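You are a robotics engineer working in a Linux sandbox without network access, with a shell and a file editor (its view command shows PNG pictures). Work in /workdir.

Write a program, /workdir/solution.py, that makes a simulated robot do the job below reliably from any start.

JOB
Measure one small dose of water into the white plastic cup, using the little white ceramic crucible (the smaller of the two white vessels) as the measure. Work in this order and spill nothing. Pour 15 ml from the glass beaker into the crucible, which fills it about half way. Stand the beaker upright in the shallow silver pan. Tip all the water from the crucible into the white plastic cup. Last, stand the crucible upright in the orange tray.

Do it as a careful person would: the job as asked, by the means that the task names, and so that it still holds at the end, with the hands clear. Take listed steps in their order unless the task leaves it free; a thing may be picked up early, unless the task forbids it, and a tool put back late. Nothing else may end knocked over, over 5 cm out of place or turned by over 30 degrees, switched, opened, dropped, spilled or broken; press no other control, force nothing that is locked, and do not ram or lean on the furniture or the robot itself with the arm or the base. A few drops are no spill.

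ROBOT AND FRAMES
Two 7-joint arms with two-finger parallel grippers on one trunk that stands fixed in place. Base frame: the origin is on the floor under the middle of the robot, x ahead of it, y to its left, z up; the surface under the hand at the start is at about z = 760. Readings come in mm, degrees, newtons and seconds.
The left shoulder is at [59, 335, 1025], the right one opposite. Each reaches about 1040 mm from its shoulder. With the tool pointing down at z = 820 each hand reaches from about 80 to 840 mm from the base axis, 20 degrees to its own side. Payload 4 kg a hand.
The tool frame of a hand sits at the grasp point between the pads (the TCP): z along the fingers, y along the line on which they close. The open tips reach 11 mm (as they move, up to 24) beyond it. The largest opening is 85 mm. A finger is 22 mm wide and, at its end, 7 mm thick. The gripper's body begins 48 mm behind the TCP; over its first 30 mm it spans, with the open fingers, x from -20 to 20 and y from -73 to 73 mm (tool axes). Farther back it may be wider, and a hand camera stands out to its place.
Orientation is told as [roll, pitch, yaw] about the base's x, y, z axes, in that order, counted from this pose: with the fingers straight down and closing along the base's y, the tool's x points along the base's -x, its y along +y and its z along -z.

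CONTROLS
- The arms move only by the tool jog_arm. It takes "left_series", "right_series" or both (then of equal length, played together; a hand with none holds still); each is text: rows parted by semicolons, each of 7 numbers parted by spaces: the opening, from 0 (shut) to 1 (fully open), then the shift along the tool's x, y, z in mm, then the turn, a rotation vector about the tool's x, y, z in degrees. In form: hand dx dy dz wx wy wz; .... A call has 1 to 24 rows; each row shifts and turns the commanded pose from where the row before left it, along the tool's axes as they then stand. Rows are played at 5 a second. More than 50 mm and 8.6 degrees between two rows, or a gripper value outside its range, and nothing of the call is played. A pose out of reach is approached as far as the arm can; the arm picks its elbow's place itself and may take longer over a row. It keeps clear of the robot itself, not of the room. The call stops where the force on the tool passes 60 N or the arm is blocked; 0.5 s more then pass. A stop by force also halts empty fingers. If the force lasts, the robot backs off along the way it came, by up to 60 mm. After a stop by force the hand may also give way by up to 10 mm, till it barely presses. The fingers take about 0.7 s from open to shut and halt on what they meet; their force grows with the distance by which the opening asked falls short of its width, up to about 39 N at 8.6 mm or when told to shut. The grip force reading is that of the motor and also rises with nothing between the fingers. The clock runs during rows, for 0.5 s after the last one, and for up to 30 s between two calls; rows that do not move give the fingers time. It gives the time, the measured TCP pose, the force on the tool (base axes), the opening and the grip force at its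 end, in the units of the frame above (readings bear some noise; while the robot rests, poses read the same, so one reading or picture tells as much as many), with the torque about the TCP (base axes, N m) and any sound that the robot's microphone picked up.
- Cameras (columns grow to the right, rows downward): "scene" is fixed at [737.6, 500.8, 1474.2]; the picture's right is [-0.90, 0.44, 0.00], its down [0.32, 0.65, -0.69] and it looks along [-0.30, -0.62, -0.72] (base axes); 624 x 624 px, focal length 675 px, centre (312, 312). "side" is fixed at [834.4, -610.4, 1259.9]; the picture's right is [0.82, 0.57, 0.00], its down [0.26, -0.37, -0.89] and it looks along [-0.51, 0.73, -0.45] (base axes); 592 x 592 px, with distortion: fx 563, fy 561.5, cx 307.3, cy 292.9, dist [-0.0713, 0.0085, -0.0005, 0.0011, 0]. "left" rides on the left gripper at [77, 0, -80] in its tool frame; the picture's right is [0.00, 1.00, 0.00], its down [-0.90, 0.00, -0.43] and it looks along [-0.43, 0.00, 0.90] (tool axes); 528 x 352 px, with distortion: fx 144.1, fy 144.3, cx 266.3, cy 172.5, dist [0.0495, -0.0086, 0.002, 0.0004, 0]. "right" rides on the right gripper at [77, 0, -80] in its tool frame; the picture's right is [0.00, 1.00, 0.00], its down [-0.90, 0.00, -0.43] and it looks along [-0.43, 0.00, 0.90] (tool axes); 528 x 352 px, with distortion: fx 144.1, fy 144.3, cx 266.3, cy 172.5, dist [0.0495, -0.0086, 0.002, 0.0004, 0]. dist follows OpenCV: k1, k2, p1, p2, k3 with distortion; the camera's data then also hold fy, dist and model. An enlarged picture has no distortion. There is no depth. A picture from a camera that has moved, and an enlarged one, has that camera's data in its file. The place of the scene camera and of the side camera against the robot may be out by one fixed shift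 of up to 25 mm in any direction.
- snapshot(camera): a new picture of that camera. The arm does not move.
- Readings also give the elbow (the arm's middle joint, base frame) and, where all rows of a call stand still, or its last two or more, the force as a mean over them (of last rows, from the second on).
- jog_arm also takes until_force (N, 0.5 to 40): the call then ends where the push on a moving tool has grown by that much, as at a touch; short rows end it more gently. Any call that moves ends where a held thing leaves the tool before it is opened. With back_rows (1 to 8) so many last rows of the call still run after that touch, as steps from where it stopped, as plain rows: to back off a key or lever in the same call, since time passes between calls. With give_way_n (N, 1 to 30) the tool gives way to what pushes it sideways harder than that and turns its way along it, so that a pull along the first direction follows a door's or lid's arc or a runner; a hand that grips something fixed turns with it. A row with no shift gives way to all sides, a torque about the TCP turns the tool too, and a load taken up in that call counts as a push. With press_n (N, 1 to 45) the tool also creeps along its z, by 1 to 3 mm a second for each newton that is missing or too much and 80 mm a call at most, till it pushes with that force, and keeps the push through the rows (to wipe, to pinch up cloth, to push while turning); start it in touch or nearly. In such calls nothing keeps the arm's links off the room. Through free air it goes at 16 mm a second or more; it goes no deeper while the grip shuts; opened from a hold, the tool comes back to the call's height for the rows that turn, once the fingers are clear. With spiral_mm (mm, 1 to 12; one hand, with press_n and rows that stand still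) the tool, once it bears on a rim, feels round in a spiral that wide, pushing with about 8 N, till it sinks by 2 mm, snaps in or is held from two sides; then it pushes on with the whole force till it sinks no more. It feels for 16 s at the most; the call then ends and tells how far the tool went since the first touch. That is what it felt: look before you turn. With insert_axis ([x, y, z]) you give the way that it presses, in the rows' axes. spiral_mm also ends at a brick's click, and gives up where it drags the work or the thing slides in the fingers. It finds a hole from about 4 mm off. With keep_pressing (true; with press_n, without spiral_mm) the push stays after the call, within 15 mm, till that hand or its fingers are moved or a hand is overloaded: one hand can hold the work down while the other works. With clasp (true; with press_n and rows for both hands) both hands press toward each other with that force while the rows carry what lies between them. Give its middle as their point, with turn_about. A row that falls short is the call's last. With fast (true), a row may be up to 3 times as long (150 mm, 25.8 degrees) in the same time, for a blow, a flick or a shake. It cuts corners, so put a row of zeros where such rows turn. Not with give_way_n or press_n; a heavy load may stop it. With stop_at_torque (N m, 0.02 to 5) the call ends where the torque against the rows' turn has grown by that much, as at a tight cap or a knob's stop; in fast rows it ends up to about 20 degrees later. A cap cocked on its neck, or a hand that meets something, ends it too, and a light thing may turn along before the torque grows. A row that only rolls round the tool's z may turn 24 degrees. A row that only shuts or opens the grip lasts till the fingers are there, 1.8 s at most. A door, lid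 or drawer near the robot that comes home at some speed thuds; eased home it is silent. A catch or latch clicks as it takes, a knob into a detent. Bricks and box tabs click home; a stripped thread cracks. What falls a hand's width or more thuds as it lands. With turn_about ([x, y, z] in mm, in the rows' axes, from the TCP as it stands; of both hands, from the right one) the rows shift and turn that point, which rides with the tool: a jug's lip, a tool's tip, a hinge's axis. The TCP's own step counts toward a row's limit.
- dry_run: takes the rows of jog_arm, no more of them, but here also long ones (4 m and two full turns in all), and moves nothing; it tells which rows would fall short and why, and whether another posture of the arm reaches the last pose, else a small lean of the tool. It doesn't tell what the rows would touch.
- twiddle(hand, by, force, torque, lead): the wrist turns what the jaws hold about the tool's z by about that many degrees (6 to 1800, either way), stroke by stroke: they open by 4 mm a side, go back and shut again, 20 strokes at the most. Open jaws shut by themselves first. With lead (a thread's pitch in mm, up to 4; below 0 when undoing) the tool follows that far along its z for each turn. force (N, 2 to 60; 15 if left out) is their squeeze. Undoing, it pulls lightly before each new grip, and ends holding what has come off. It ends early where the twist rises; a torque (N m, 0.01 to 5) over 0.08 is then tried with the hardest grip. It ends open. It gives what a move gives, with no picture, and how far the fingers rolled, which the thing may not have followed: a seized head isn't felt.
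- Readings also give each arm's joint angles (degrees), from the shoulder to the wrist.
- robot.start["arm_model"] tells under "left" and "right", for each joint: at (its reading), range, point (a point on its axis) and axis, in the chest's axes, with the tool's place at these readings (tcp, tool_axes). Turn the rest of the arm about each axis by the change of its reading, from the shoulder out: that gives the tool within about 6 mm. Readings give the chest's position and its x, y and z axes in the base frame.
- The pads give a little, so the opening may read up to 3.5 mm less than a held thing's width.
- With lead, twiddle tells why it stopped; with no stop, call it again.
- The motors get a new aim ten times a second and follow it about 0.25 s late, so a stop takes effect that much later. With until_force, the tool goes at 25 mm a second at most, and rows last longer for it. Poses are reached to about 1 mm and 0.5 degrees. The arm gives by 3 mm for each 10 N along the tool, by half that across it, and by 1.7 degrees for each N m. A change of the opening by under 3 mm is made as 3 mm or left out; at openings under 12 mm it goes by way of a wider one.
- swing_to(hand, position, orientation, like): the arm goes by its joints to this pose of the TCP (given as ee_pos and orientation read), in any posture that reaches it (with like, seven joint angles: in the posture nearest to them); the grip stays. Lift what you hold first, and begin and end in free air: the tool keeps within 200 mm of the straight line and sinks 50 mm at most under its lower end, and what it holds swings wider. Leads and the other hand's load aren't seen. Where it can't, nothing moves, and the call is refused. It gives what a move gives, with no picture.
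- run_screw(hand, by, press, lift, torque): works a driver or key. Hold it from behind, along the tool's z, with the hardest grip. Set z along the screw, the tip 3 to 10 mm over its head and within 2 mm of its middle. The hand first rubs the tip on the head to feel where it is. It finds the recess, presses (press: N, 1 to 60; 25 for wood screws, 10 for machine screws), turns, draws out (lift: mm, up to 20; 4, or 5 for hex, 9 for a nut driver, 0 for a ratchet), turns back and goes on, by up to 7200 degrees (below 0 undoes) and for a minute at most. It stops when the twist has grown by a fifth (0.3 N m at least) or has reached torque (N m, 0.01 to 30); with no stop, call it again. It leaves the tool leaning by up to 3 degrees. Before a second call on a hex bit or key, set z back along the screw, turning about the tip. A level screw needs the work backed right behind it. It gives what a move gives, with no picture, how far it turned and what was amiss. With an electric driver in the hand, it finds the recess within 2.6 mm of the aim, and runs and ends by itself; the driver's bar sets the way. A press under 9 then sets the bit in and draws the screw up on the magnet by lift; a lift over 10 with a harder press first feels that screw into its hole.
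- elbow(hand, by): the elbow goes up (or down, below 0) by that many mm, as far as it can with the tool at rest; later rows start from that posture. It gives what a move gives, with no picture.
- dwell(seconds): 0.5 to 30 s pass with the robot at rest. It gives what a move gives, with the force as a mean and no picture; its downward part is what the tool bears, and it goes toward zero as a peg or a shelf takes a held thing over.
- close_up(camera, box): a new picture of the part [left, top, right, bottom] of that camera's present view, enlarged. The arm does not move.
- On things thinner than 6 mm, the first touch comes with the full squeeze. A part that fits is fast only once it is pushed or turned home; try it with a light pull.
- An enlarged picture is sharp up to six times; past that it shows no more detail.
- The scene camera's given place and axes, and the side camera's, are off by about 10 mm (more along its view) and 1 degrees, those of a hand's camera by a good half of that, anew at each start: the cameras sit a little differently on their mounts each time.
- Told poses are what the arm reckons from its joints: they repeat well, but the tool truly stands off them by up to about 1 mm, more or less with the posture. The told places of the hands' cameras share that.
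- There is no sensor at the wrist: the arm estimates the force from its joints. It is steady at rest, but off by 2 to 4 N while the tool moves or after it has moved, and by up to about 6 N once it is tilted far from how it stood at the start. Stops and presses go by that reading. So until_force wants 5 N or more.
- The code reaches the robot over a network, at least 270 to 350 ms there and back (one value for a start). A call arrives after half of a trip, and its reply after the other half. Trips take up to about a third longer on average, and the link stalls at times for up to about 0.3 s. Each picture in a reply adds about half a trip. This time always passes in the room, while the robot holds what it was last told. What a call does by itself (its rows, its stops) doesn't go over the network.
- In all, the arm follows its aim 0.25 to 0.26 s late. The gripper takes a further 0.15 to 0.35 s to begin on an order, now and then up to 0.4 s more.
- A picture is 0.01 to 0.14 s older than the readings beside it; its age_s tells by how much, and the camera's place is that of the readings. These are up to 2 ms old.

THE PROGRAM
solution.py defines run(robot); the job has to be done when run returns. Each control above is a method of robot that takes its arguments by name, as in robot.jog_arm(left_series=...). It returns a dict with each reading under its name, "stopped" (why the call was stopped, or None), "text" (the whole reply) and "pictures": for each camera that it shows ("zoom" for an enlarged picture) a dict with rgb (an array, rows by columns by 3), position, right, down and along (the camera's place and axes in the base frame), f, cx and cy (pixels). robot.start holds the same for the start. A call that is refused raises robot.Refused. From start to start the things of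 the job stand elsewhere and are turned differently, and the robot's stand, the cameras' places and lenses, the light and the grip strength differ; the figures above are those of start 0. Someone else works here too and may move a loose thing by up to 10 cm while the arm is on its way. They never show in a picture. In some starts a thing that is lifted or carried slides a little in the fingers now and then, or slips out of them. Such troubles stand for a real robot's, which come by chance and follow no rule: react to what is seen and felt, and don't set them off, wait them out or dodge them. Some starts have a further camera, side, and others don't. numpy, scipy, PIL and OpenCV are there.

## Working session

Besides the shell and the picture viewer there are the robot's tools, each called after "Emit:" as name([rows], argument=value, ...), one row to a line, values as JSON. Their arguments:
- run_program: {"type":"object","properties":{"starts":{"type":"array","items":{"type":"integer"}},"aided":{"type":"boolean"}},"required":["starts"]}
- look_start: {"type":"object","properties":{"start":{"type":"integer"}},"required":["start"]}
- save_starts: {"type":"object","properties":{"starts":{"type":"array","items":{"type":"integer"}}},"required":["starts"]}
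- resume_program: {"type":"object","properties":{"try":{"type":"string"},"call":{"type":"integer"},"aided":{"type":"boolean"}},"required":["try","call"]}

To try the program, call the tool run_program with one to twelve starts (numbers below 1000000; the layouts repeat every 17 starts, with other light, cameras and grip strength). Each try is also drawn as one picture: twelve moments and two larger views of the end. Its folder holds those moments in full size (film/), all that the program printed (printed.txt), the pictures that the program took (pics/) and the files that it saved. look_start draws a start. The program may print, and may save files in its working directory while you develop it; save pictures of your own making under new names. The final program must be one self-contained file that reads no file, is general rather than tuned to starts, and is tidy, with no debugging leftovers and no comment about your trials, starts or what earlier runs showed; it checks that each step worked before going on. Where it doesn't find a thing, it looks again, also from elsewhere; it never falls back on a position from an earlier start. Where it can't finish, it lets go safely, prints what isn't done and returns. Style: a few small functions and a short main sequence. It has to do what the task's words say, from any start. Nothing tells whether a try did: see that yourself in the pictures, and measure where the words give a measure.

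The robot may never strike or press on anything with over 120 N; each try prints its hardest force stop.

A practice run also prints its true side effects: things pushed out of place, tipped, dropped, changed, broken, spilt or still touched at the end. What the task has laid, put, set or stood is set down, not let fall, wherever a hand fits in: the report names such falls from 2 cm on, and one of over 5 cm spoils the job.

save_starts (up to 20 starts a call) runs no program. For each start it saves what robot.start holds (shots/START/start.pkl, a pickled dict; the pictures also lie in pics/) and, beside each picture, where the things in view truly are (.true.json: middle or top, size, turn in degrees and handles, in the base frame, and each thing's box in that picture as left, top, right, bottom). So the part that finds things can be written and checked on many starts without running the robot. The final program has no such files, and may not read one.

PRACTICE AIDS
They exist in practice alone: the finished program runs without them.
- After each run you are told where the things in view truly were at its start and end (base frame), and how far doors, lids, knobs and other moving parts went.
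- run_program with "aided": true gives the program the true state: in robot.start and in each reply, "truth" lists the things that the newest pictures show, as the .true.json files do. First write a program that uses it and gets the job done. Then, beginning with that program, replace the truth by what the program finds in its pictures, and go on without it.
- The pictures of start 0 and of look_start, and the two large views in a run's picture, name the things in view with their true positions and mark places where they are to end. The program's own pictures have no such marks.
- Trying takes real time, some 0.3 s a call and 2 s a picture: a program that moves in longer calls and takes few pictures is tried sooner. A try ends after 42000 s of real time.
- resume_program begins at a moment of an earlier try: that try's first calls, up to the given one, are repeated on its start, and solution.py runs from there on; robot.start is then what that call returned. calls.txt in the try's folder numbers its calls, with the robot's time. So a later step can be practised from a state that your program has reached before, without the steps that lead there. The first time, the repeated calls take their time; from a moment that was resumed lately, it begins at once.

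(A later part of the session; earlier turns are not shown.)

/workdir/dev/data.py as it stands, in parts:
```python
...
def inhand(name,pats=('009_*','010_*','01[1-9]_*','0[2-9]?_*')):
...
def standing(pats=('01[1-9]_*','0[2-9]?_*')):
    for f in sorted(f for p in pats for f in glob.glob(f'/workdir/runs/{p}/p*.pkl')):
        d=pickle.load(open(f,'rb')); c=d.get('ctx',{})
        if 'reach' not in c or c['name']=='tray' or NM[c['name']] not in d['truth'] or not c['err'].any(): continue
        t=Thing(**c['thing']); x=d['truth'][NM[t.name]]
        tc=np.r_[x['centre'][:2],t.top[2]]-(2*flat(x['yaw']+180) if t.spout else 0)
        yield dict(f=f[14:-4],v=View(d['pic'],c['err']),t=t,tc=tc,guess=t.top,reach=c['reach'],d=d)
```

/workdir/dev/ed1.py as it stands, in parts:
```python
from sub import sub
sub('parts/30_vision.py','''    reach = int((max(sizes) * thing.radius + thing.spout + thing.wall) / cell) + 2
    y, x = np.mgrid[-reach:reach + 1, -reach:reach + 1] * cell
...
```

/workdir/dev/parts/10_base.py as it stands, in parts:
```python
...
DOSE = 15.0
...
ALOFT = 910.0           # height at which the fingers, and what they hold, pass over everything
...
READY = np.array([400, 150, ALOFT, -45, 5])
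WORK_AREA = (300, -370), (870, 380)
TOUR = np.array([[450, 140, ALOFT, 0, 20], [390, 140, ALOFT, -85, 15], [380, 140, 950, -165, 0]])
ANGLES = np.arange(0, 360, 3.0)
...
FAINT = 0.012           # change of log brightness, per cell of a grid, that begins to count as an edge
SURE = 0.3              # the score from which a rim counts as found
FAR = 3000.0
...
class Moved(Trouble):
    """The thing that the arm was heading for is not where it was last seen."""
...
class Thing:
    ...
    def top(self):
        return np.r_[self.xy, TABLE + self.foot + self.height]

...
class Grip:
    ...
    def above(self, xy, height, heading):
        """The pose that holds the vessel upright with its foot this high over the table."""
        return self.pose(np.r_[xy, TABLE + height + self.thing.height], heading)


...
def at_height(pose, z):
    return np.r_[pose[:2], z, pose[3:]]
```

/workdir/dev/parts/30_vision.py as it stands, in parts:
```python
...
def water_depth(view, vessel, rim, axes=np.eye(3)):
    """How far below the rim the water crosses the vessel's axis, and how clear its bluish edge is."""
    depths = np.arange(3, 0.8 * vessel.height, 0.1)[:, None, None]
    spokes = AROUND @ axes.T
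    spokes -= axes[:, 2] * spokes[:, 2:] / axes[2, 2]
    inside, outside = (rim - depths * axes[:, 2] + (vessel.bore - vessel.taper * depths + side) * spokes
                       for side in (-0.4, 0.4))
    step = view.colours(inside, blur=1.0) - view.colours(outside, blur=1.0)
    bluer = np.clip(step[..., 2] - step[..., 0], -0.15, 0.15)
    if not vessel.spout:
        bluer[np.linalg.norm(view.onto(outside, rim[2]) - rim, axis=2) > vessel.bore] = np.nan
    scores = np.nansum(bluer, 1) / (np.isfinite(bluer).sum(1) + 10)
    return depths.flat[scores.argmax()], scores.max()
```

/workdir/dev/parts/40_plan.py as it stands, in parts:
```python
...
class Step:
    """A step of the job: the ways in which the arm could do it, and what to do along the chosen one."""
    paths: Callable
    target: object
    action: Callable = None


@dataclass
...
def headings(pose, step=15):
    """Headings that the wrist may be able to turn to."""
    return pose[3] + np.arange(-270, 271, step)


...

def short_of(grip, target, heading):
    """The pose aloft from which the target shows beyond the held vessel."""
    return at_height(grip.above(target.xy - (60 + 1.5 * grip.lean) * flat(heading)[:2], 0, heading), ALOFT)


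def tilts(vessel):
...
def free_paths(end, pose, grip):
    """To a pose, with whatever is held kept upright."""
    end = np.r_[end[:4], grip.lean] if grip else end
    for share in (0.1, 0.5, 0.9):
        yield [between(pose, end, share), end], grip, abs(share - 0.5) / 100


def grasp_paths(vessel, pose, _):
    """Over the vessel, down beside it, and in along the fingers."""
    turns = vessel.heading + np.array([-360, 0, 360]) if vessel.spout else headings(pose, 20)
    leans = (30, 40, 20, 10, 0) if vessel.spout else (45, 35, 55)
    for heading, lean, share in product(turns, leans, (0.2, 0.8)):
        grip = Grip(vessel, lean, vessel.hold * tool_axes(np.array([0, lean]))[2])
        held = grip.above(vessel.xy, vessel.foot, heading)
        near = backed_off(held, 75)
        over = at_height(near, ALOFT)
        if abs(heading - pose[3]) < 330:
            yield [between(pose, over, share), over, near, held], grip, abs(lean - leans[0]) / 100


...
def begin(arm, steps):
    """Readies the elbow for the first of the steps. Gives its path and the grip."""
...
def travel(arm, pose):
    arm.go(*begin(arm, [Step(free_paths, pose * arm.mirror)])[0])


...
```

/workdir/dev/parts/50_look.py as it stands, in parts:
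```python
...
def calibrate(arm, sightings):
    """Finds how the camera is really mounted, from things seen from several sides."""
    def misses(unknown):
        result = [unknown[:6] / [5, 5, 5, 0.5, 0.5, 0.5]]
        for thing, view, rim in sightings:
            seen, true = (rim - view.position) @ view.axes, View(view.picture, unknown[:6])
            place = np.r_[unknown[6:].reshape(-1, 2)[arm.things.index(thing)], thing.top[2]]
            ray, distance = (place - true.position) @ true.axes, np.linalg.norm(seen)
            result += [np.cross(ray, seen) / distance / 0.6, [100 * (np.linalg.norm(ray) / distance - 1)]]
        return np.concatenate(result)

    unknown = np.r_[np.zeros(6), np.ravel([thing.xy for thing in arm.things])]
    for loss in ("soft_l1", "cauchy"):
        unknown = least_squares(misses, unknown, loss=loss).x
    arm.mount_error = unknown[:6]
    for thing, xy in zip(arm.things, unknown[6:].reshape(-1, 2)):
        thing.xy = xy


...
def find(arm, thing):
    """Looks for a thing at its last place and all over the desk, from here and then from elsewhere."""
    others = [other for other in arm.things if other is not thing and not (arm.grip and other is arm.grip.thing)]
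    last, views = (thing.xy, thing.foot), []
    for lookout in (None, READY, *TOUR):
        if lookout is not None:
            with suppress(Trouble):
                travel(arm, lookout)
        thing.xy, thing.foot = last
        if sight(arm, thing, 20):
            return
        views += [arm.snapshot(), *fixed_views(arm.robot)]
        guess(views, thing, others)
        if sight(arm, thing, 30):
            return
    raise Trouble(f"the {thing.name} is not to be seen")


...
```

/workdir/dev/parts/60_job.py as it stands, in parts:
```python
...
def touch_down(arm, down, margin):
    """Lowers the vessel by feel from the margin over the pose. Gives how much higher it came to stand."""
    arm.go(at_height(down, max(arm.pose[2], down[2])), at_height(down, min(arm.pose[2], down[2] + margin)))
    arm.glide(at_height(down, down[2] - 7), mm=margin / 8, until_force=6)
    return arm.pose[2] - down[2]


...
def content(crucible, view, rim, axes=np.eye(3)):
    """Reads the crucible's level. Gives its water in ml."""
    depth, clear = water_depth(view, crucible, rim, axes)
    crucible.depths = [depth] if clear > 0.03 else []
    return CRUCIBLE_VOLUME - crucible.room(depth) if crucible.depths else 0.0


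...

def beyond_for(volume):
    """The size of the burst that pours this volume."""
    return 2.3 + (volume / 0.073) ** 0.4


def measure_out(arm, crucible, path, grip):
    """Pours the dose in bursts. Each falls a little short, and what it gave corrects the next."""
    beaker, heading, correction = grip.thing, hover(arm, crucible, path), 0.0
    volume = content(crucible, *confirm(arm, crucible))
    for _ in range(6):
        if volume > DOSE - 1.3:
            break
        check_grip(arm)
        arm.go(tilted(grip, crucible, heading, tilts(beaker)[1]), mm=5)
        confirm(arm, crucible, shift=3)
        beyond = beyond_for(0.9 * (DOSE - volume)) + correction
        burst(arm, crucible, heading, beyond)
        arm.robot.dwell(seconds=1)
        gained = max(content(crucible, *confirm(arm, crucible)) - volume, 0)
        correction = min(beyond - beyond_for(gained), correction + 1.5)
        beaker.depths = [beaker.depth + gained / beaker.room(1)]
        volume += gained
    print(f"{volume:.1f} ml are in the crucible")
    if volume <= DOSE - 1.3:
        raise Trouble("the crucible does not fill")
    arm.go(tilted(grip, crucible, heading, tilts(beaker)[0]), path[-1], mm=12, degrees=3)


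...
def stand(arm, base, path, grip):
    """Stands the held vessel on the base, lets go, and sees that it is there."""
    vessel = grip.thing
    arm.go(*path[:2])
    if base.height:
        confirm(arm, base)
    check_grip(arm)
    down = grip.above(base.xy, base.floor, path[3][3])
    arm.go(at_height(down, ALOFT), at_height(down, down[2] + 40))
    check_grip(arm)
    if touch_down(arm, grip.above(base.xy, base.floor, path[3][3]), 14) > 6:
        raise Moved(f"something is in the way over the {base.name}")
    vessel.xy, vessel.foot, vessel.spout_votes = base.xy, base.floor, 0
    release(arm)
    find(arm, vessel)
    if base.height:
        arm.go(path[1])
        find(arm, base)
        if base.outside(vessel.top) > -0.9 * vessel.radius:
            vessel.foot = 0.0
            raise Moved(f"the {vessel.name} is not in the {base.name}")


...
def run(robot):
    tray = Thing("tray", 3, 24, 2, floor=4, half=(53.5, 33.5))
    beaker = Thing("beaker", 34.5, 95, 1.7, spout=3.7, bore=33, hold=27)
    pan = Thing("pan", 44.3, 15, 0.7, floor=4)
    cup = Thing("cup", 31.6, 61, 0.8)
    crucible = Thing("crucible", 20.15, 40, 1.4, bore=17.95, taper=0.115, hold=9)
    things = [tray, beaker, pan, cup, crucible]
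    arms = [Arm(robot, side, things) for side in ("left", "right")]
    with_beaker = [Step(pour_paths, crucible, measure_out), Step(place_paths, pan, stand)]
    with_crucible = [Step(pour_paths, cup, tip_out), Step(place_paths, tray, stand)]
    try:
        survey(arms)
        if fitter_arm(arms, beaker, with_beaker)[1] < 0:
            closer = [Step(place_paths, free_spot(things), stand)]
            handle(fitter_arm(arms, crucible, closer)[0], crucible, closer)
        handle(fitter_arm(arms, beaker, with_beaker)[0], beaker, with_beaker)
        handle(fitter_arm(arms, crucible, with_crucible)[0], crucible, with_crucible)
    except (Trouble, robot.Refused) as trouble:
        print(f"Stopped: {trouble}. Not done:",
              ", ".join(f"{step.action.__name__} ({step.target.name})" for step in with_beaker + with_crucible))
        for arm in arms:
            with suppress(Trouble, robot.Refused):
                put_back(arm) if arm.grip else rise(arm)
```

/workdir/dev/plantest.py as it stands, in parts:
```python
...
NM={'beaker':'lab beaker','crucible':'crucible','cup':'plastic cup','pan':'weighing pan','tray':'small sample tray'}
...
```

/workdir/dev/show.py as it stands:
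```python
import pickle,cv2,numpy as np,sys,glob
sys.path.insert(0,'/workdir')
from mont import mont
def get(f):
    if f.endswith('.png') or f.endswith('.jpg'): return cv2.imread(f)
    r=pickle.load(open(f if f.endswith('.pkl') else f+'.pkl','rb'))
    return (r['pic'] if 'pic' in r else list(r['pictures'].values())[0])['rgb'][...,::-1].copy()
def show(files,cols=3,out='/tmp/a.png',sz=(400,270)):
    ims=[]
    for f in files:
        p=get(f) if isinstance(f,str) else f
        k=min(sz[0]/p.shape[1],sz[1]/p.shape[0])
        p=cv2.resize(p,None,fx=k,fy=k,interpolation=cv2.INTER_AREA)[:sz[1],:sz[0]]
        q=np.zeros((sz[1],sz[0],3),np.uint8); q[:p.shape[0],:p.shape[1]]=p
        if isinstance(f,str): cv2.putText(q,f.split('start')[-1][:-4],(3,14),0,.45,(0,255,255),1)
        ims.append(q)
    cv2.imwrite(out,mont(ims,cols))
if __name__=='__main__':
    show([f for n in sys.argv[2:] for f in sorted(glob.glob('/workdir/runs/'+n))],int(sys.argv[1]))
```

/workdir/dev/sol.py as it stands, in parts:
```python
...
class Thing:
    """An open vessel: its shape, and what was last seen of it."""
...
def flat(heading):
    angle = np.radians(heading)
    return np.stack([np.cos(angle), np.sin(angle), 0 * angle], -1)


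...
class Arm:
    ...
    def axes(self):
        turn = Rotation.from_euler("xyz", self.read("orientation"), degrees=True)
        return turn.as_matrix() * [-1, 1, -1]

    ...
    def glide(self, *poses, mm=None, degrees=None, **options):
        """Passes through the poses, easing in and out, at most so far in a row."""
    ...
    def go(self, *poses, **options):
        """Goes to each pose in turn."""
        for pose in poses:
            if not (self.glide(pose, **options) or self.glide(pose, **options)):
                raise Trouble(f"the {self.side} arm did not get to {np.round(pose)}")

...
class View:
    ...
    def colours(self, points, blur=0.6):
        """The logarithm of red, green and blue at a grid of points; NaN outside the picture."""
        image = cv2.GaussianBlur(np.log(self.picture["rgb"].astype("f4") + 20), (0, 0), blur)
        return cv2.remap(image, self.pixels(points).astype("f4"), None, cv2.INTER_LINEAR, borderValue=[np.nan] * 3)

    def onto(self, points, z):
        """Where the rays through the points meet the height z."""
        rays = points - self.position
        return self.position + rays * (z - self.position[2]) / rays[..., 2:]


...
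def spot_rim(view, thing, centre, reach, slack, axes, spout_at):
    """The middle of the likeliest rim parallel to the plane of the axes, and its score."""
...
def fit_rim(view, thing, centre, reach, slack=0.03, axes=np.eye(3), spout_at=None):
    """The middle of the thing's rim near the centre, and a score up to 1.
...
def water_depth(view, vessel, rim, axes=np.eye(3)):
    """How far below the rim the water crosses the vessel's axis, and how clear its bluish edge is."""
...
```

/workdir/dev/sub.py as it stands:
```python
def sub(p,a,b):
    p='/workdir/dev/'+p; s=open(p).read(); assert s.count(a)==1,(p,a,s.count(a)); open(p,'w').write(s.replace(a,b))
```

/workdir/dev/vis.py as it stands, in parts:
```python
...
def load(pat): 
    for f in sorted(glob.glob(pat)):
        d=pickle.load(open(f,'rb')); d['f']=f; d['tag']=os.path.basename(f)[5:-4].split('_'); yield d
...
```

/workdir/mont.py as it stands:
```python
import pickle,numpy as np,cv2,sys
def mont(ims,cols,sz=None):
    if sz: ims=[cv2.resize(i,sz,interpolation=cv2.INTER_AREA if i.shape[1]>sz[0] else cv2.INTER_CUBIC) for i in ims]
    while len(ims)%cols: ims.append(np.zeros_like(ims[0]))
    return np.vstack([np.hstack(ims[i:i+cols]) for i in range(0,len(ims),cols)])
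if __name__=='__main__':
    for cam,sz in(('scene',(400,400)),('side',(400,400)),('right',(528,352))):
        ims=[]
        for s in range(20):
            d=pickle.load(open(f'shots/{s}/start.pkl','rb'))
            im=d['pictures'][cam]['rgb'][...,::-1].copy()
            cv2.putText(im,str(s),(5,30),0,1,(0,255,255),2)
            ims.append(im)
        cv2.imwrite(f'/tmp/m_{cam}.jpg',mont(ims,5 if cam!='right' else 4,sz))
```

```bash
cd /workdir && python3 dev/show.py 3 '011_start11/p080*.pkl' '011_start11/p11[03]*.pkl'; python3 -c "
import pickle,glob
for f in sorted(glob.glob('runs/011_start11/p*beaker.pkl'))[-9:]:
    d=pickle.load(open(f,'rb')); print(f[17:],d['truth']['lab beaker'],d['state']['left_ee_pos'],d['state']['left_orientation'])
"; grep -n '^10[3-9]\|^11[0-9]' runs/011_start11/log.txt | cut -c1-220
```

```text
p074_take_left_beaker.pkl {'name': 'lab beaker', 'centre': [435.0, 26.0, 890.0], 'size': [75.0, 71.0, 95.0], 'yaw': 117.0, 'tilt': 0, 'foot_top_z': [842.0, 938.0]} [434.3, 28.9, 910.7] [-0.1, 30.1, 116.7]
p080_measu_left_beaker.pkl {'name': 'lab beaker', 'centre': [475.0, 200.0, 890.0], 'size': [75.0, 71.0, 95.0], 'yaw': 177.0, 'tilt': 0, 'foot_top_z': [842.0, 938.0]} [473.1, 200.2, 910.5] [-0.3, 30.3, 176.8]
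p082_measu_left_beaker.pkl {'name': 'lab beaker', 'centre': [522.0, 196.0, 891.0], 'size': [75.0, 71.0, 95.0], 'yaw': 177.0, 'tilt': 30, 'foot_top_z': [831.0, 951.0]} [530.5, 195.6, 909.8] [0.0, 0.5, 176.7]
p086_measu_left_beaker.pkl {'name': 'lab beaker', 'centre': [518.0, 196.0, 818.0], 'size': [75.0, 71.0, 95.0], 'yaw': 178.0, 'tilt': 38, 'foot_top_z': [757.0, 879.0]} [529.8, 195.7, 837.1] [0.2, -10.6, 176.6]
p092_measu_left_beaker.pkl {'name': 'lab beaker', 'centre': [522.0, 195.0, 821.0], 'size': [75.0, 71.0, 95.0], 'yaw': 179.0, 'tilt': 38, 'foot_top_z': [760.0, 882.0]} [533.4, 194.8, 840.3] [-0.3, -10.5, 177.0]
p098_measu_left_beaker.pkl {'name': 'lab beaker', 'centre': [520.0, 195.0, 820.0], 'size': [75.0, 71.0, 95.0], 'yaw': 178.0, 'tilt': 38, 'foot_top_z': [759.0, 880.0]} [531.2, 195.2, 839.1] [0.4, -10.3, 176.3]
p110_stand_left_beaker.pkl {'name': 'lab beaker', 'centre': [569.0, -145.0, 886.0], 'size': [75.0, 71.0, 95.0], 'yaw': 156.0, 'tilt': 6, 'foot_top_z': [835.0, 937.0]} [564.2, -141.7, 910.2] [-0.1, 30.1, 147.0]
p113_stand_left_beaker.pkl {'name': 'lab beaker', 'centre': [655.0, -203.0, 851.0], 'size': [75.0, 71.0, 95.0], 'yaw': 156.0, 'tilt': 6, 'foot_top_z': [800.0, 903.0]} [650.8, -199.2, 875.5] [-0.1, 30.0, 146.5]
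p120_stand-find_left_beaker.pkl {'name': 'lab beaker', 'centre': [656.0, -203.0, 811.0], 'size': [75.0, 71.0, 95.0], 'yaw': 157.0, 'tilt': 0, 'foot_top_z': [764.0, 859.0]} [620.6, -179.6, 910.9] [-0.3, 29.9, 146.5]
56:104 189.1 measure_out jog_arm left [530.8, 195.3, 846.9] [0.0, -2.0, 176.7] [-12.2, 48.3, -49.1, 90.6, 39.0, 61.7, -44.2] 70.1 [0.5, 0.5, -3.2] None 
57:105 191.8 measure_out jog_arm left [528.9, 196.9, 909.8] [-0.1, 0.4, 176.7] [-14.5, 42.1, -52.7, 89.2, 35.8, 66.4, -42.4] 70.1 [-0.1, 0.0, -3.7] None 
58:106 194.7 stand jog_arm left [528.6, 196.5, 910.7] [0.2, 30.0, 176.9] [-6.9, 24.0, -37.0, 120.5, 69.1, 26.0, -81.2] 70.1 [0.1, 0.1, -0.6] None 
59:107 198.2 stand jog_arm left [546.3, 28.0, 909.4] [-0.1, 30.2, 161.5] [9.0, 34.8, -41.1, 105.1, 67.5, 35.1, -74.3] 69.1 [-0.7, 0.4, -1.4] None 
60:108 201.7 stand jog_arm left [564.2, -141.7, 910.2] [-0.1, 30.1, 147.0] [21.6, 49.3, -46.7, 80.6, 64.3, 45.6, -56.1] 69.1 [-0.5, 1.0, -2.0] None 
61:111 205.6 stand jog_arm left [650.7, -199.7, 909.7] [0.0, 30.0, 146.6] [27.1, 62.2, -49.5, 52.0, 61.3, 55.6, -38.2] 69.1 [-1.6, 0.9, -1.5] None 
62:112 207.3 stand jog_arm left [650.8, -199.2, 875.5] [-0.1, 30.0, 146.5] [27.1, 63.8, -47.4, 54.6, 62.6, 51.8, -40.7] 69.1 [-0.6, -0.5, -1.0] None 
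63:114 209.3 stand/touch_down jog_arm left [650.9, -199.4, 875.5] [-0.1, 30.0, 146.5] [27.1, 63.8, -47.4, 54.6, 62.6, 51.8, -40.7] 69.1 [-0.5, -0.6, -1.1] None 
64:115 210.9 stand/touch_down jog_arm left [650.3, -199.1, 848.8] [0.4, 29.9, 147.2] [27.1, 65.2, -45.7, 56.2, 63.5, 48.8, -43.1] 69.1 [-0.3, -0.2, -0.6] None 
65:116 214.6 stand/touch_down jog_arm left [650.4, -199.0, 838.8] [-0.2, 29.9, 146.5] [27.5, 65.8, -44.8, 56.5, 63.8, 48.0, -43.2] 69.1 [-0.5, 0.4, -1.4] stopped in row 14 (left hand): the force on the tool changed by as
66:117 216.7 stand jog_arm left [650.1, -199.3, 838.8] [-0.2, 29.9, 146.5] [27.5, 65.7, -44.7, 56.6, 63.8, 47.9, -43.3] 84.7 [-1.0, 0.0, 0.7] None 
67:118 219.5 stand jog_arm left [620.2, -179.7, 899.9] [0.3, 29.9, 146.7] [25.0, 57.4, -46.2, 64.0, 60.7, 49.7, -44.7] 84.7 [-1.1, 0.2, 0.3] None 
68:119 220.8 stand jog_arm left [620.6, -179.6, 910.9] [-0.3, 29.9, 146.5] [25.3, 56.8, -46.4, 63.0, 60.0, 51.1, -43.8] 84.7 [-0.1, 0.0, 1.1] None 
```

View /tmp/a.png

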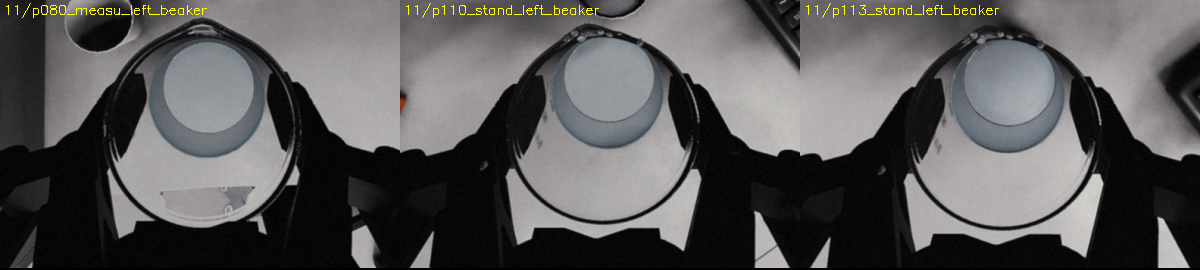

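```bash
cd /workdir/dev && cat > piv3.py <<'E'
from data import *
last=None
for x in inhand('beaker'):
    v,t=x['v'],x['t']; ax=x['ax']; c,sc=fit_rim(v,t,x['guess'],12,.12,ax,0)
    f,k=spot_rim(v,Thing('floor',32.5),c-92*ax[:,2],12,.05,ax,None); o=ax.T@(f-c)
    g=v.position+(f-v.position)*(((c-92*ax[:,2]-v.position)@ax[:,2])/((f-v.position)@ax[:,2])); o2=ax.T@(g-c); e=ax.T@(g-x['tc'])
    run=x['f'].split('/')[0]; cmd=np.degrees(np.arccos(x['ax'][2,2])); tt=x['d']['truth'][NM['beaker']]['tilt']
    if run!=last: print('\n',run,x['lean'],end=': '); last=run
    print('p%.1f e%.1f z%.0f k%d (%d/%.0f) |'%(np.degrees(o2[0]/92),e[0],o[2],k*100,tt,cmd),end=' ')
E
time python3 piv3.py
```

```text
 009_start10 30: p-1.7 e-2.5 z-84 k26 (0/0) | 
 009_start2 20: p1.2 e0.6 z-87 k27 (0/0) | p-6.3 e-10.4 z-93 k31 (0/0) | p-7.2 e-11.8 z-87 k29 (30/30) | p-7.2 e-11.6 z-84 k19 (40/40) | p-6.0 e-9.2 z-91 k30 (0/0) | 
 010_start1 40: p-0.5 e-1.5 z-86 k23 (0/0) | p-1.7 e-3.5 z-91 k17 (0/0) | p-1.7 e-3.2 z-84 k20 (0/0) | p-3.1 e-4.6 z-86 k31 (29/30) | p-6.0 e-9.2 z-83 k27 (39/40) | p5.0 e8.5 z-83 k16 (0/0) | 
 010_start11 10: p-6.6 e-11.3 z-93 k25 (0/0) | p-7.2 e-11.3 z-91 k22 (0/0) | p-6.0 e-9.8 z-85 k31 (0/0) | p-7.2 e-11.4 z-91 k29 (0/0) | p-4.9 e-7.7 z-91 k7 (30/30) | p-6.0 e-8.8 z-85 k13 (40/40) | p-6.9 e-10.1 z-85 k29 (0/0) | 
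 010_start16 10: p-6.9 e-9.7 z-87 k18 (0/0) | p-7.2 e-10.8 z-91 k29 (0/0) | p-7.2 e-10.9 z-91 k32 (0/0) | p-2.0 e-3.3 z-86 k10 (30/30) | p-5.4 e-8.7 z-86 k12 (39/40) | p-6.0 e-8.5 z-84 k31 (1/0) | 
 010_start4 40: p-0.8 e-1.6 z-84 k26 (0/0) | p0.6 e0.7 z-84 k23 (0/0) | p-0.2 e-0.1 z-84 k20 (0/0) | p-4.0 e-5.3 z-84 k34 (30/30) | p-6.3 e-9.8 z-84 k27 (40/40) | p-1.1 e-1.7 z-84 k22 (0/0) | 
 010_start6 20: p-5.2 e-8.7 z-84 k29 (0/0) | p-4.9 e-8.0 z-84 k31 (0/0) | p-6.6 e-10.6 z-101 k29 (0/0) | p-7.2 e-11.3 z-86 k18 (30/30) | p0.3 e0.7 z-84 k23 (40/40) | p-6.6 e-10.3 z-98 k27 (0/0) | 
 011_start10 40: p0.6 e1.5 z-86 k21 (1/0) | p0.6 e2.0 z-84 k23 (1/0) | p0.6 e2.0 z-86 k20 (0/0) | p0.3 e1.5 z-84 k20 (0/0) | p-4.6 e-6.7 z-84 k38 (30/30) | p-6.6 e-9.9 z-84 k28 (41/41) | p0.3 e1.8 z-84 k20 (0/0) | p0.0 e0.9 z-86 k34 (0/0) | 
 011_start11 30: p0.3 e-0.1 z-91 k35 (0/0) | p-1.4 e-3.4 z-84 k26 (1/0) | p-1.7 e-4.2 z-84 k25 (0/0) | p-1.4 e-2.4 z-84 k28 (0/0) | p-5.4 e-9.4 z-91 k39 (30/29) | p-2.6 e-6.4 z-84 k34 (38/41) | p-3.4 e-7.8 z-84 k37 (38/41) | p-2.6 e-6.4 z-84 k37 (38/40) | p2.9 e1.7 z-84 k37 (6/0) | p2.9 e2.4 z-84 k45 (6/0) | 
 011_start4 40: p5.8 e8.6 z-91 k23 (1/0) | p0.9 e1.2 z-83 k16 (0/0) | p0.6 e0.6 z-83 k20 (0/0) | p-0.2 e-0.4 z-83 k23 (0/0) | p-4.3 e-7.6 z-83 k27 (29/29) | p-4.3 e-7.5 z-93 k24 (40/40) | p-3.4 e-6.1 z-91 k24 (40/40) | p-0.5 e-2.0 z-83 k20 (0/0) | p1.2 e1.1 z-88 k30 (0/0) | 
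 011_start6 30: p-1.1 e-4.0 z-88 k33 (0/0) | p-1.1 e-3.5 z-84 k19 (0/0) | p-2.6 e-5.7 z-86 k19 (0/0) | p-2.8 e-6.2 z-86 k19 (0/0) | p-4.9 e-8.6 z-93 k35 (29/29) | p-6.6 e-11.6 z-101 k29 (40/41) | p-4.3 e-7.4 z-86 k26 (40/41) | p-2.0 e-5.1 z-84 k26 (0/0) | p2.1 e2.2 z-91 k40 (0/0) | 
real	0m16.003s
user	0m14.895s
sys	0m1.206s
```

```bash
cd /workdir/dev && cat > piv2.py <<'E'
from data import *
last=None
def turned(ax,p): return ax@Rotation.from_euler('y',p,degrees=True).as_matrix()
for x in inhand('beaker'):
    v,t=x['v'],x['t']; ax=x['ax']
    if ax[2,2]<.99: continue
    out=[]
    for it in range(3):
        c,sc=fit_rim(v,t,x['guess'],12,.12,ax,0)
        if it==0: e0=(x['ax'].T@(c-x['tc']))[0]
        k,dd,p=max((*water_depth(v,t,c,turned(ax,p))[::-1],p) for p in np.arange(-6,6.1,.5)); ax=turned(ax,p); out+=[p]
        if abs(p)<.6: break
    ef=(x['ax'].T@(c-95*ax[:,2]-x['tc']))[0]
    run=x['f'].split('/')[0]; tt=x['d']['truth'][NM['beaker']]['tilt']
    if run!=last: print('\n',run,x['lean'],end=': '); last=run
    print('%s %.1f rim %.1f foot %.1f (%d) |'%(np.array(out),dd,e0,ef,tt),end=' ')
E
time python3 piv2.py
```

```text
 009_start10 30: [-0.5] 44.4 rim 0.2 foot 1.0 (0) | 
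 009_start2 20: [-0.5] 45.3 rim -1.3 foot -0.5 (0) | [-2.   2.5 -2.5] 43.0 rim -0.3 foot 3.1 (0) | [0.5] 45.8 rim 0.5 foot -0.4 (0) | 
 010_start1 40: [0.] 45.0 rim -0.7 foot -0.7 (0) | [0.] 45.0 rim -0.8 foot -0.8 (0) | [0.] 45.0 rim -0.5 foot -0.5 (0) | [-0.5] 44.7 rim 0.5 foot 1.3 (0) | 
 010_start11 10: [-2.5  2.5 -2.5] 43.3 rim -0.7 foot 3.4 (0) | [-1.   0.5] 44.6 rim 0.2 foot 1.2 (0) | [-1.5  1.5 -1.5] 44.0 rim -0.2 foot 2.3 (0) | [-1.  0.] 44.0 rim 0.1 foot 1.9 (0) | [-1.   0.5] 44.3 rim 1.0 foot 2.1 (0) | 
 010_start16 10: [-1.   6.  -1.5] 47.3 rim 1.3 foot -5.9 (0) | [-1.5  0.5] 45.3 rim 0.8 foot 2.9 (0) | [-1.5  1.5 -1.5] 44.6 rim 0.7 foot 3.2 (0) | [-1.  1. -1.] 44.9 rim 1.1 foot 2.8 (1) | 
 010_start4 40: [0.] 44.6 rim -0.3 foot -0.3 (0) | [0.] 44.7 rim -0.3 foot -0.3 (0) | [0.] 44.6 rim 0.3 foot 0.3 (0) | [0.] 45.0 rim 0.0 foot 0.0 (0) | 
 010_start6 20: [0.5] 45.4 rim -0.4 foot -1.3 (0) | [0.5] 45.4 rim -0.2 foot -1.0 (0) | [0.5] 45.4 rim 0.0 foot -0.8 (0) | [0.5] 45.5 rim 0.3 foot -0.5 (0) | 
 011_start10 40: [0.] 45.0 rim 0.5 foot 0.5 (1) | [0.] 44.9 rim 1.0 foot 1.0 (1) | [0.5] 45.0 rim 1.0 foot 0.1 (0) | [0.5] 44.7 rim 1.0 foot 0.2 (0) | [0.] 49.6 rim 1.3 foot 1.3 (0) | [0.5] 49.6 rim 0.8 foot 0.0 (0) | 
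 011_start11 30: [-1.  0.] 44.6 rim -0.6 foot 0.9 (0) | [-1.  0.] 44.8 rim -1.2 foot 0.3 (1) | [-0.5] 45.0 rim -1.5 foot -0.7 (0) | [-0.5] 45.0 rim -0.1 foot 0.7 (0) | [-2.5 -1.5 -1. ] 49.6 rim -3.0 foot 3.2 (6) | [-2.5 -1.  -1. ] 49.7 rim -2.3 foot 3.5 (6) | 
 011_start4 40: [0.] 44.3 rim -0.8 foot -0.8 (1) | [-0.5] 44.3 rim -0.3 foot 0.5 (0) | [0.] 44.5 rim -0.4 foot -0.4 (0) | [3.5 6.  3. ] 5.9 rim -0.1 foot -18.4 (0) | [0.] 49.9 rim -1.1 foot -1.1 (0) | [-0.5] 49.1 rim -0.8 foot 0.0 (0) | 
 011_start6 30: [-0.5] 45.0 rim -2.2 foot -1.3 (0) | [-0.5] 45.1 rim -1.8 foot -0.9 (0) | [-0.5] 45.0 rim -1.6 foot -0.7 (0) | [-0.5] 45.0 rim -1.6 foot -0.8 (0) | [-0.5] 50.1 rim -1.9 foot -1.1 (0) | [-0.5] 49.9 rim -1.1 foot -0.2 (0) | 
real	0m41.300s
user	0m32.693s
sys	0m8.769s
```

```bash
cd /workdir/dev && cat > lvl4.py <<'E'
from data import *
def wd(view,vessel,rim,axes,k,cl):
    depths = np.arange(3, 0.8 * vessel.height, 0.1)[:, None, None]
    spokes = AROUND @ axes.T
    spokes -= axes[:, 2] * spokes[:, 2:] / axes[2, 2]
    inside, outside = (rim - depths * axes[:, 2] + (vessel.bore - vessel.taper * depths + side) * spokes for side in (-0.4, 0.4))
    step = view.colours(inside, blur=1.0) - view.colours(outside, blur=1.0)
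    b=step[..., 2] - step[..., 0]
    bluer = np.clip(b+k*np.maximum(step[...,2],0), -cl, cl)
    bluer[np.linalg.norm(view.onto(outside, rim[2]) - rim, axis=2) > vessel.bore] = np.nan
    scores = np.nansum(bluer, 1) / (np.isfinite(bluer).sum(1) + 10)
    return depths.flat[scores.argmax()], scores.max()
for x in standing():
    if x['t'].name!='crucible' or 'measu' not in x['f']: continue
    c,sc=fit_rim(x['v'],x['t'],x['guess'],15)
    print(x['f'][4:20],'%.2f'%sc,*['%.1f(%d)'%(a,b*1000) for a,b in(wd(x['v'],x['t'],c,np.eye(3),k,.15) for k in(0,.1,.2,.3))])
for x in inhand('crucible'):
    if x['ax'][2,2]>.5:
        c,sc=fit_rim(x['v'],x['t'],x['guess'],12,.12,x['ax'],0); print(*['%d'%(b*1000) for a,b in(wd(x['v'],x['t'],c,x['ax'],k,.15) for k in(0,.2))],end=' | ')
E
time python3 lvl4.py
```

```text
start10/p074_mea 0.46 17.4(2) 17.5(2) 17.5(3) 17.5(3)
start10/p080_mea 0.38 10.9(2) 5.7(7) 5.7(13) 5.7(15)
start10/p083_mea 0.39 10.1(2) 5.0(4) 5.5(11) 5.4(13)
start10/p086_mea 0.36 12.3(80) 12.2(90) 12.1(101) 12.1(110)
start11/p079_mea 0.47 30.4(2) 30.4(2) 30.4(2) 22.3(3)
start11/p085_mea 0.58 15.8(6) 21.2(8) 21.1(9) 21.1(11)
start11/p088_mea 0.55 27.4(6) 27.4(8) 27.5(9) 27.6(11)
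start11/p091_mea 0.57 29.3(22) 28.7(46) 28.6(70) 28.7(85)
start11/p094_mea 0.59 28.8(20) 28.6(45) 28.6(69) 28.7(84)
start11/p097_mea 0.58 15.9(45) 16.1(76) 16.2(107) 16.2(122)
start11/p100_mea 0.56 16.4(42) 16.4(74) 16.4(104) 16.4(121)
start11/p103_mea 0.55 12.8(49) 12.9(78) 12.9(105) 12.9(120)
start4/p077_meas 0.43 30.2(0) 30.2(0) 30.2(0) 30.2(0)
start4/p083_meas 0.50 30.6(-3) 30.6(-3) 7.2(-2) 3.0(0)
start4/p086_meas 0.49 29.8(-2) 29.8(-2) 29.8(-2) 3.0(0)
start4/p089_meas 0.50 15.9(121) 15.9(121) 15.8(122) 15.9(123)
start4/p092_meas 0.45 15.9(126) 15.9(127) 15.9(128) 15.9(128)
start4/p095_meas 0.46 10.9(128) 10.9(129) 10.9(129) 10.9(130)
start6/p078_meas 0.45 22.1(-1) 22.1(-1) 22.1(-1) 22.1(-1)
start6/p084_meas 0.40 25.0(0) 25.0(0) 25.0(0) 25.0(0)
start6/p087_meas 0.40 28.0(0) 28.0(0) 28.0(0) 28.0(0)
start6/p090_meas 0.36 16.0(99) 15.9(104) 15.9(107) 15.8(110)
start6/p093_meas 0.39 15.9(106) 15.9(112) 15.9(115) 15.8(117)
start6/p096_meas 0.37 10.6(122) 10.5(125) 10.5(126) 10.5(128)
3 3 | 2 2 | 2 2 | 1 3 | 0 0 | 0 1 | 0 0 | 2 2 | 2 2 | 7 9 | -1 -1 | 0 3 | 1 2 | 0 6 | 2 7 | -2 -1 | 6 9 | 8 11 | 8 10 | 5 6 | 5 6 | 5 5 | 6 6 | 6 6 | 5 6 | 0 0 | 0 0 | 0 0 | 0 0 | 0 0 | 0 0 | 0 0 | 0 0 | -1 -1 | -1 -1 | 0 0 | 1 3 | 0 0 | -1 -1 | -1 -1 | -1 -1 | 2 8 | 0 0 | 0 0 | 0 0 | -1 0 | 0 0 | 7 10 | 
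real	0m10.509s
user	0m9.519s
sys	0m1.144s
```

```bash
cd /workdir/dev && cat > ed2.py <<'E'
from sub import sub
sub('parts/10_base.py','SURE = 0.3 ','SURE = 0.25')
sub('parts/10_base.py','[[450, 140, ALOFT, 0, 20]','[[490, 130, ALOFT, 0, 30]')
sub('parts/30_vision.py','''"""How far below the rim the water crosses the vessel's axis, and how clear its bluish edge is."""''','''"""How far below the rim the water crosses the vessel's axis, and how clear its edge is.

    Water is bluer than the wall beside it, and in deep shadow also brighter.
    """''')
sub('parts/30_vision.py','''    bluer = np.clip(step[..., 2] - step[..., 0], -0.15, 0.15)
''','''    bluer = np.clip(step[..., 2] - step[..., 0] + 0.2 * np.maximum(step[..., 2], 0), -0.15, 0.15)
''')
sub('parts/40_plan.py','''    action: Callable = None
''','''    action: Callable = None
    words: str = ""
''')
sub('parts/40_plan.py','''def short_of(grip, target, heading):
    """The pose aloft from which the target shows beyond the held vessel."""
    return at_height(grip.above(target.xy - (60 + 1.5 * grip.lean) * flat(heading)[:2], 0, heading), ALOFT)
''','''def short_of(grip, target, heading):
    """The pose aloft from which the target shows beyond the fingers and what they hold."""
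    lean = grip.lean if grip else 30
    return np.r_[target.xy - (60 + 2 * lean) * flat(heading)[:2], ALOFT, heading, lean]
''')
sub('parts/40_plan.py','''def grasp_paths(''','''def look_paths(thing, pose, grip):
    """To where the thing is in view."""
    for heading in headings(pose, 30):
        yield from free_paths(short_of(grip, thing, heading), pose, grip)


def grasp_paths(''')
sub('parts/50_look.py','''            place = np.r_[unknown[6:].reshape(-1, 2)[arm.things.index(thing)], thing.top[2]]
''','''            place = thing.top + np.r_[unknown[6:].reshape(-1, 2)[arm.things.index(thing)], 0]
''')
sub('parts/50_look.py','''        result = [unknown[:6] / [5, 5, 5, 0.5, 0.5, 0.5]]
''','''        result = [unknown[:6] / [5, 5, 5, 0.5, 0.5, 0.5], unknown[6:] / 50]
''')
sub('parts/50_look.py','''np.r_[np.zeros(6), np.ravel([thing.xy for thing in arm.things])]''','''np.zeros(6 + 2 * len(arm.things))''')
sub('parts/50_look.py','''    for thing, xy in zip(arm.things, unknown[6:].reshape(-1, 2)):
        thing.xy = xy
''','''    for thing, shift in zip(arm.things, unknown[6:].reshape(-1, 2)):
        thing.xy = thing.xy + shift
''')
sub('parts/50_look.py','''    for lookout in (None, READY, *TOUR):
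        if lookout is not None:
            with suppress(Trouble):
                travel(arm, lookout)
        thing.xy''','''    for lookout in (None, thing, thing, READY, thing, TOUR[0], thing, TOUR[1], thing):
        with suppress(Trouble):
            if lookout is thing:
                arm.go(*begin(arm, [Step(look_paths, thing)])[0])
            elif lookout is not None:
                travel(arm, lookout)
        thing.xy''')
sub('parts/60_job.py','''    arm.glide(at_height(down, down[2] - 7), mm=margin / 8, until_force=6)''','''    arm.glide(at_height(down, down[2] - 9), mm=margin / 8, until_force=6)''')
sub('parts/60_job.py','''if clear > 0.03 else''','''if clear > 0.035 else''')
sub('parts/60_job.py','''def beyond_for(volume):
    """The size of the burst that pours this volume."""
    return 2.3 + (volume / 0.073) ** 0.4
''','''def beyond_for(volume, dry):
    """The size of the burst that pours this volume; a dry lip holds the water back a little."""
    return (3.5 if dry else 2.5) + (10 * volume) ** 0.4
''')
sub('parts/60_job.py','beyond_for(0.9 * (DOSE - volume))','beyond_for(0.85 * (DOSE - volume), not volume)')
sub('parts/60_job.py','beyond_for(gained)','beyond_for(gained, not volume)')
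sub('parts/60_job.py','''        raise Moved(f"something is in the way over the {base.name}")
''','''        arm.go(at_height(down, ALOFT), path[1], mm=14)
        find(arm, base)
        moved = np.linalg.norm(grip.above(base.xy, base.floor, path[3][3]) - down) > 5
        raise (Moved if moved else Slipped)(f"the {vessel.name} does not go into the {base.name}")
''')
sub('parts/60_job.py','''    with_beaker = [Step(pour_paths, crucible, measure_out), Step(place_paths, pan, stand)]
    with_crucible = [Step(pour_paths, cup, tip_out), Step(place_paths, tray, stand)]
''','''    with_beaker = [Step(pour_paths, crucible, measure_out, "pour the dose into the crucible"),
                   Step(place_paths, pan, stand, "stand the beaker in the pan")]
    with_crucible = [Step(pour_paths, cup, tip_out, "tip the water into the cup"),
                     Step(place_paths, tray, stand, "stand the crucible in the tray")]
''')
sub('parts/60_job.py','''        print(f"Stopped: {trouble}. Not done:",
              ", ".join(f"{step.action.__name__} ({step.target.name})" for step in with_beaker + with_crucible))
''','''        print(f"Stopped: {trouble}. Not done:", "; ".join(step.words for step in with_beaker + with_crucible))
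''')
E
python3 ed2.py; sh build.sh; cat coarse2.py; grep survey ../runs/011_start2/ev.txt | cut -c1-150 | head -50
```

```text
from vis import *
def votes(views,t,ns,sig=3):
    pts=grid((300,-370),(870,380),2.,TABLE+t.height)
    return pts,[cv2.GaussianBlur(cv2.dilate(presence(v,t,pts,2.),cv2.getStructuringElement(cv2.MORPH_ELLIPSE,(2*n+1,)*2)),(0,0),sig) for v,n in zip(views,ns)]
def test(views,ns,T,label,allothers=False,comb=lambda M:np.sum(M,0)):
    line=label; done=[]; worst=9
    for k in ('tray','beaker','pan','cup','crucible'):
        t=T[k]; pts,M=votes(views,t,ns); m=comb(np.array(M))
        for o in (done if not allothers else [o for o in T.values() if o is not t]): m[o.outside(pts)<t.radius]=-9
        d=np.linalg.norm(pts[...,:2]-t.xy,axis=2); near=d<25; i=np.where(near,m,-9).argmax(); done.append(t)
        line+=' | %s %.2f %.2f e%2d%s'%(k[:3],m.flat[i],m[d>40].max(),d.flat[i],'*' if m.flat[i]<m[d>25].max() else ' '); worst=min(worst,m.flat[i]/m[d>40].max())
    return line,worst
if __name__=='__main__':
  for s in sorted(int(f.split('/')[-1]) for f in glob.glob('/workdir/shots/*')):
    r,T=setup(s); P=r.start['pictures']; l,w=test([View(p) for p in P.values()],[12 if k in('scene','side') else 8 for k in P],T,'%2d %d'%(s,len(P)))
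    if w<1.3 or '*' in l: print(l)
12 27 survey sight l tray OK sc 0.61 [538.7 245.5] err [5.7 6.5] dz 0.0 
12 27 survey sight l beaker no sc -1.00 [ 504. -226.] err [  1.  -22.7]  
13 27 survey sight l pan OK sc 0.36 [ 715.5 -131.3] err [10.5 -4.3] dz 7.8 
14 27 survey sight l cup OK sc 0.58 [492.5  56.5] err [ 4.5 -1.5] dz 6.8 
14 27 survey guess crucible [722. -46.] [721. -17.]
14 27 survey sight l crucible no sc -1.00 [722. -46.] err [  1. -29.]  
18 36 survey sight l tray no sc -1.37 [538.7 245.5] err [5.7 6.5]  
18 36 survey sight l beaker no sc -1.00 [ 504. -226.] err [  1.  -22.7]  
18 36 survey sight l pan no sc -1.00 [ 715.5 -131.3] err [10.5 -4.3]  
19 36 survey sight l cup OK sc 0.52 [494.8  52.3] err [ 6.8 -5.7] dz 7.7 
19 36 survey guess crucible [720. -44.] [721. -17.]
19 36 survey sight l crucible no sc -1.00 [720. -44.] err [ -1. -27.]  
23 43 survey sight l tray OK sc 0.66 [535.  238.6] err [ 2.  -0.4] dz 0.0 
23 43 survey sight l beaker no sc -1.00 [ 504. -226.] err [  1.  -22.7]  
24 43 survey sight l pan OK sc 0.45 [ 713.7 -138.9] err [  8.7 -11.9] dz 11.3 
25 43 survey sight l cup OK sc 0.39 [488.9  51.6] err [ 0.9 -6.4] dz 6.7 
26 43 survey sight l crucible no sc 0.12 [714. -34.] err [ -7. -17.]  
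26 43 survey calib left 5 [1.3 3.4 8.1 0.1 0.2 0.2] [8215.  -493.8] [ 2992.3 -2273.3] [ 0.3 -0. ] [ 0.3 -0.4] [ -7. -17.]
32 62 survey sight r tray no sc -1.00 [8748.  -254.8] err [8215.  -493.8]  
33 62 survey sight r beaker OK sc 0.65 [ 501.7 -208.3] err [-1.4 -5.1] dz 9.3 head 9/8 depth 44.2(53)
33 62 survey sight r pan no sc -1.00 [ 705.3 -127. ] err [ 0.3 -0. ]  
34 62 survey sight r cup OK sc 0.59 [485.2  63.3] err [-2.8  5.3] dz 4.8 
34 62 survey sight r crucible no sc -1.00 [712. -32.] err [ -9. -15.]  
37 70 survey sight r tray no sc -1.00 [8748.  -254.8] err [8215.  -493.8]  
38 70 survey sight r beaker no sc 0.18 [ 501.7 -208.3] err [-1.4 -5.1]  
39 70 survey sight r pan OK sc 0.63 [ 722.9 -130.5] err [17.9 -3.5] dz 12.6 
39 70 survey sight r cup no sc -1.00 [485.2  63.3] err [-2.8  5.3]  
40 70 survey sight r crucible no sc 0.17 [710. -32.] err [-11. -15.]  
43 78 survey sight r tray no sc -1.00 [8748.  -254.8] err [8215.  -493.8]  
44 78 survey sight r beaker OK sc 0.52 [ 514.2 -205.2] err [11.1 -1.9] dz 9.9 head 6/8 depth 44.0(39)
45 78 survey sight r pan OK sc 0.61 [ 721.1 -123.3] err [16.1  3.7] dz 10.5 
46 78 survey sight r cup OK sc 0.57 [497.   70.2] err [ 9.  12.2] dz 10.7 
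47 78 survey sight r crucible no sc 0.07 [712. -32.] err [ -9. -15.]  
47 78 survey calib right 6 [ 0.2 -2.7  8.4  0.1 -0.6  0. ] [ 6258.  45606.7] [0.4 0.2] [-0.8 -0.1] [ 0.1 -0.3] [ -9. -15.]
51 95 survey/find sight r crucible no sc -1.00 [712. -32.] err [ -9. -15.]  
54 95 survey/find guess crucible [720. -52.] [721. -17.]
54 95 survey/find sight r crucible no sc -1.00 [720. -52.] err [ -1. -35.]  
56 102 survey/find sight r crucible no sc -1.00 [712. -32.] err [ -9. -15.]  
59 102 survey/find guess crucible [720. -52.] [721. -17.]
59 102 survey/find sight r crucible no sc -1.00 [720. -52.] err [ -1. -35.]  
61 108 survey/find sight r crucible no sc -1.00 [712. -32.] err [ -9. -15.]  
64 108 survey/find guess crucible [720. -52.] [721. -17.]
64 108 survey/find sight r crucible no sc -1.00 [720. -52.] err [ -1. -35.]  
66 115 survey/find sight r crucible no sc -1.00 [712. -32.] err [ -9. -15.]  
69 115 survey/find guess crucible [720. -52.] [721. -17.]
69 115 survey/find sight r crucible no sc -1.00 [720. -52.] err [ -1. -35.]  
72 122 survey/find sight r crucible no sc 0.07 [712. -32.] err [ -9. -15.]  
75 122 survey/find guess crucible [720. -52.] [721. -17.]
76 122 survey/find sight r crucible no sc 0.06 [720. -52.] err [ -1. -35.]  
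76 122 survey/find RAISE Trouble the crucible is not to be seen
```

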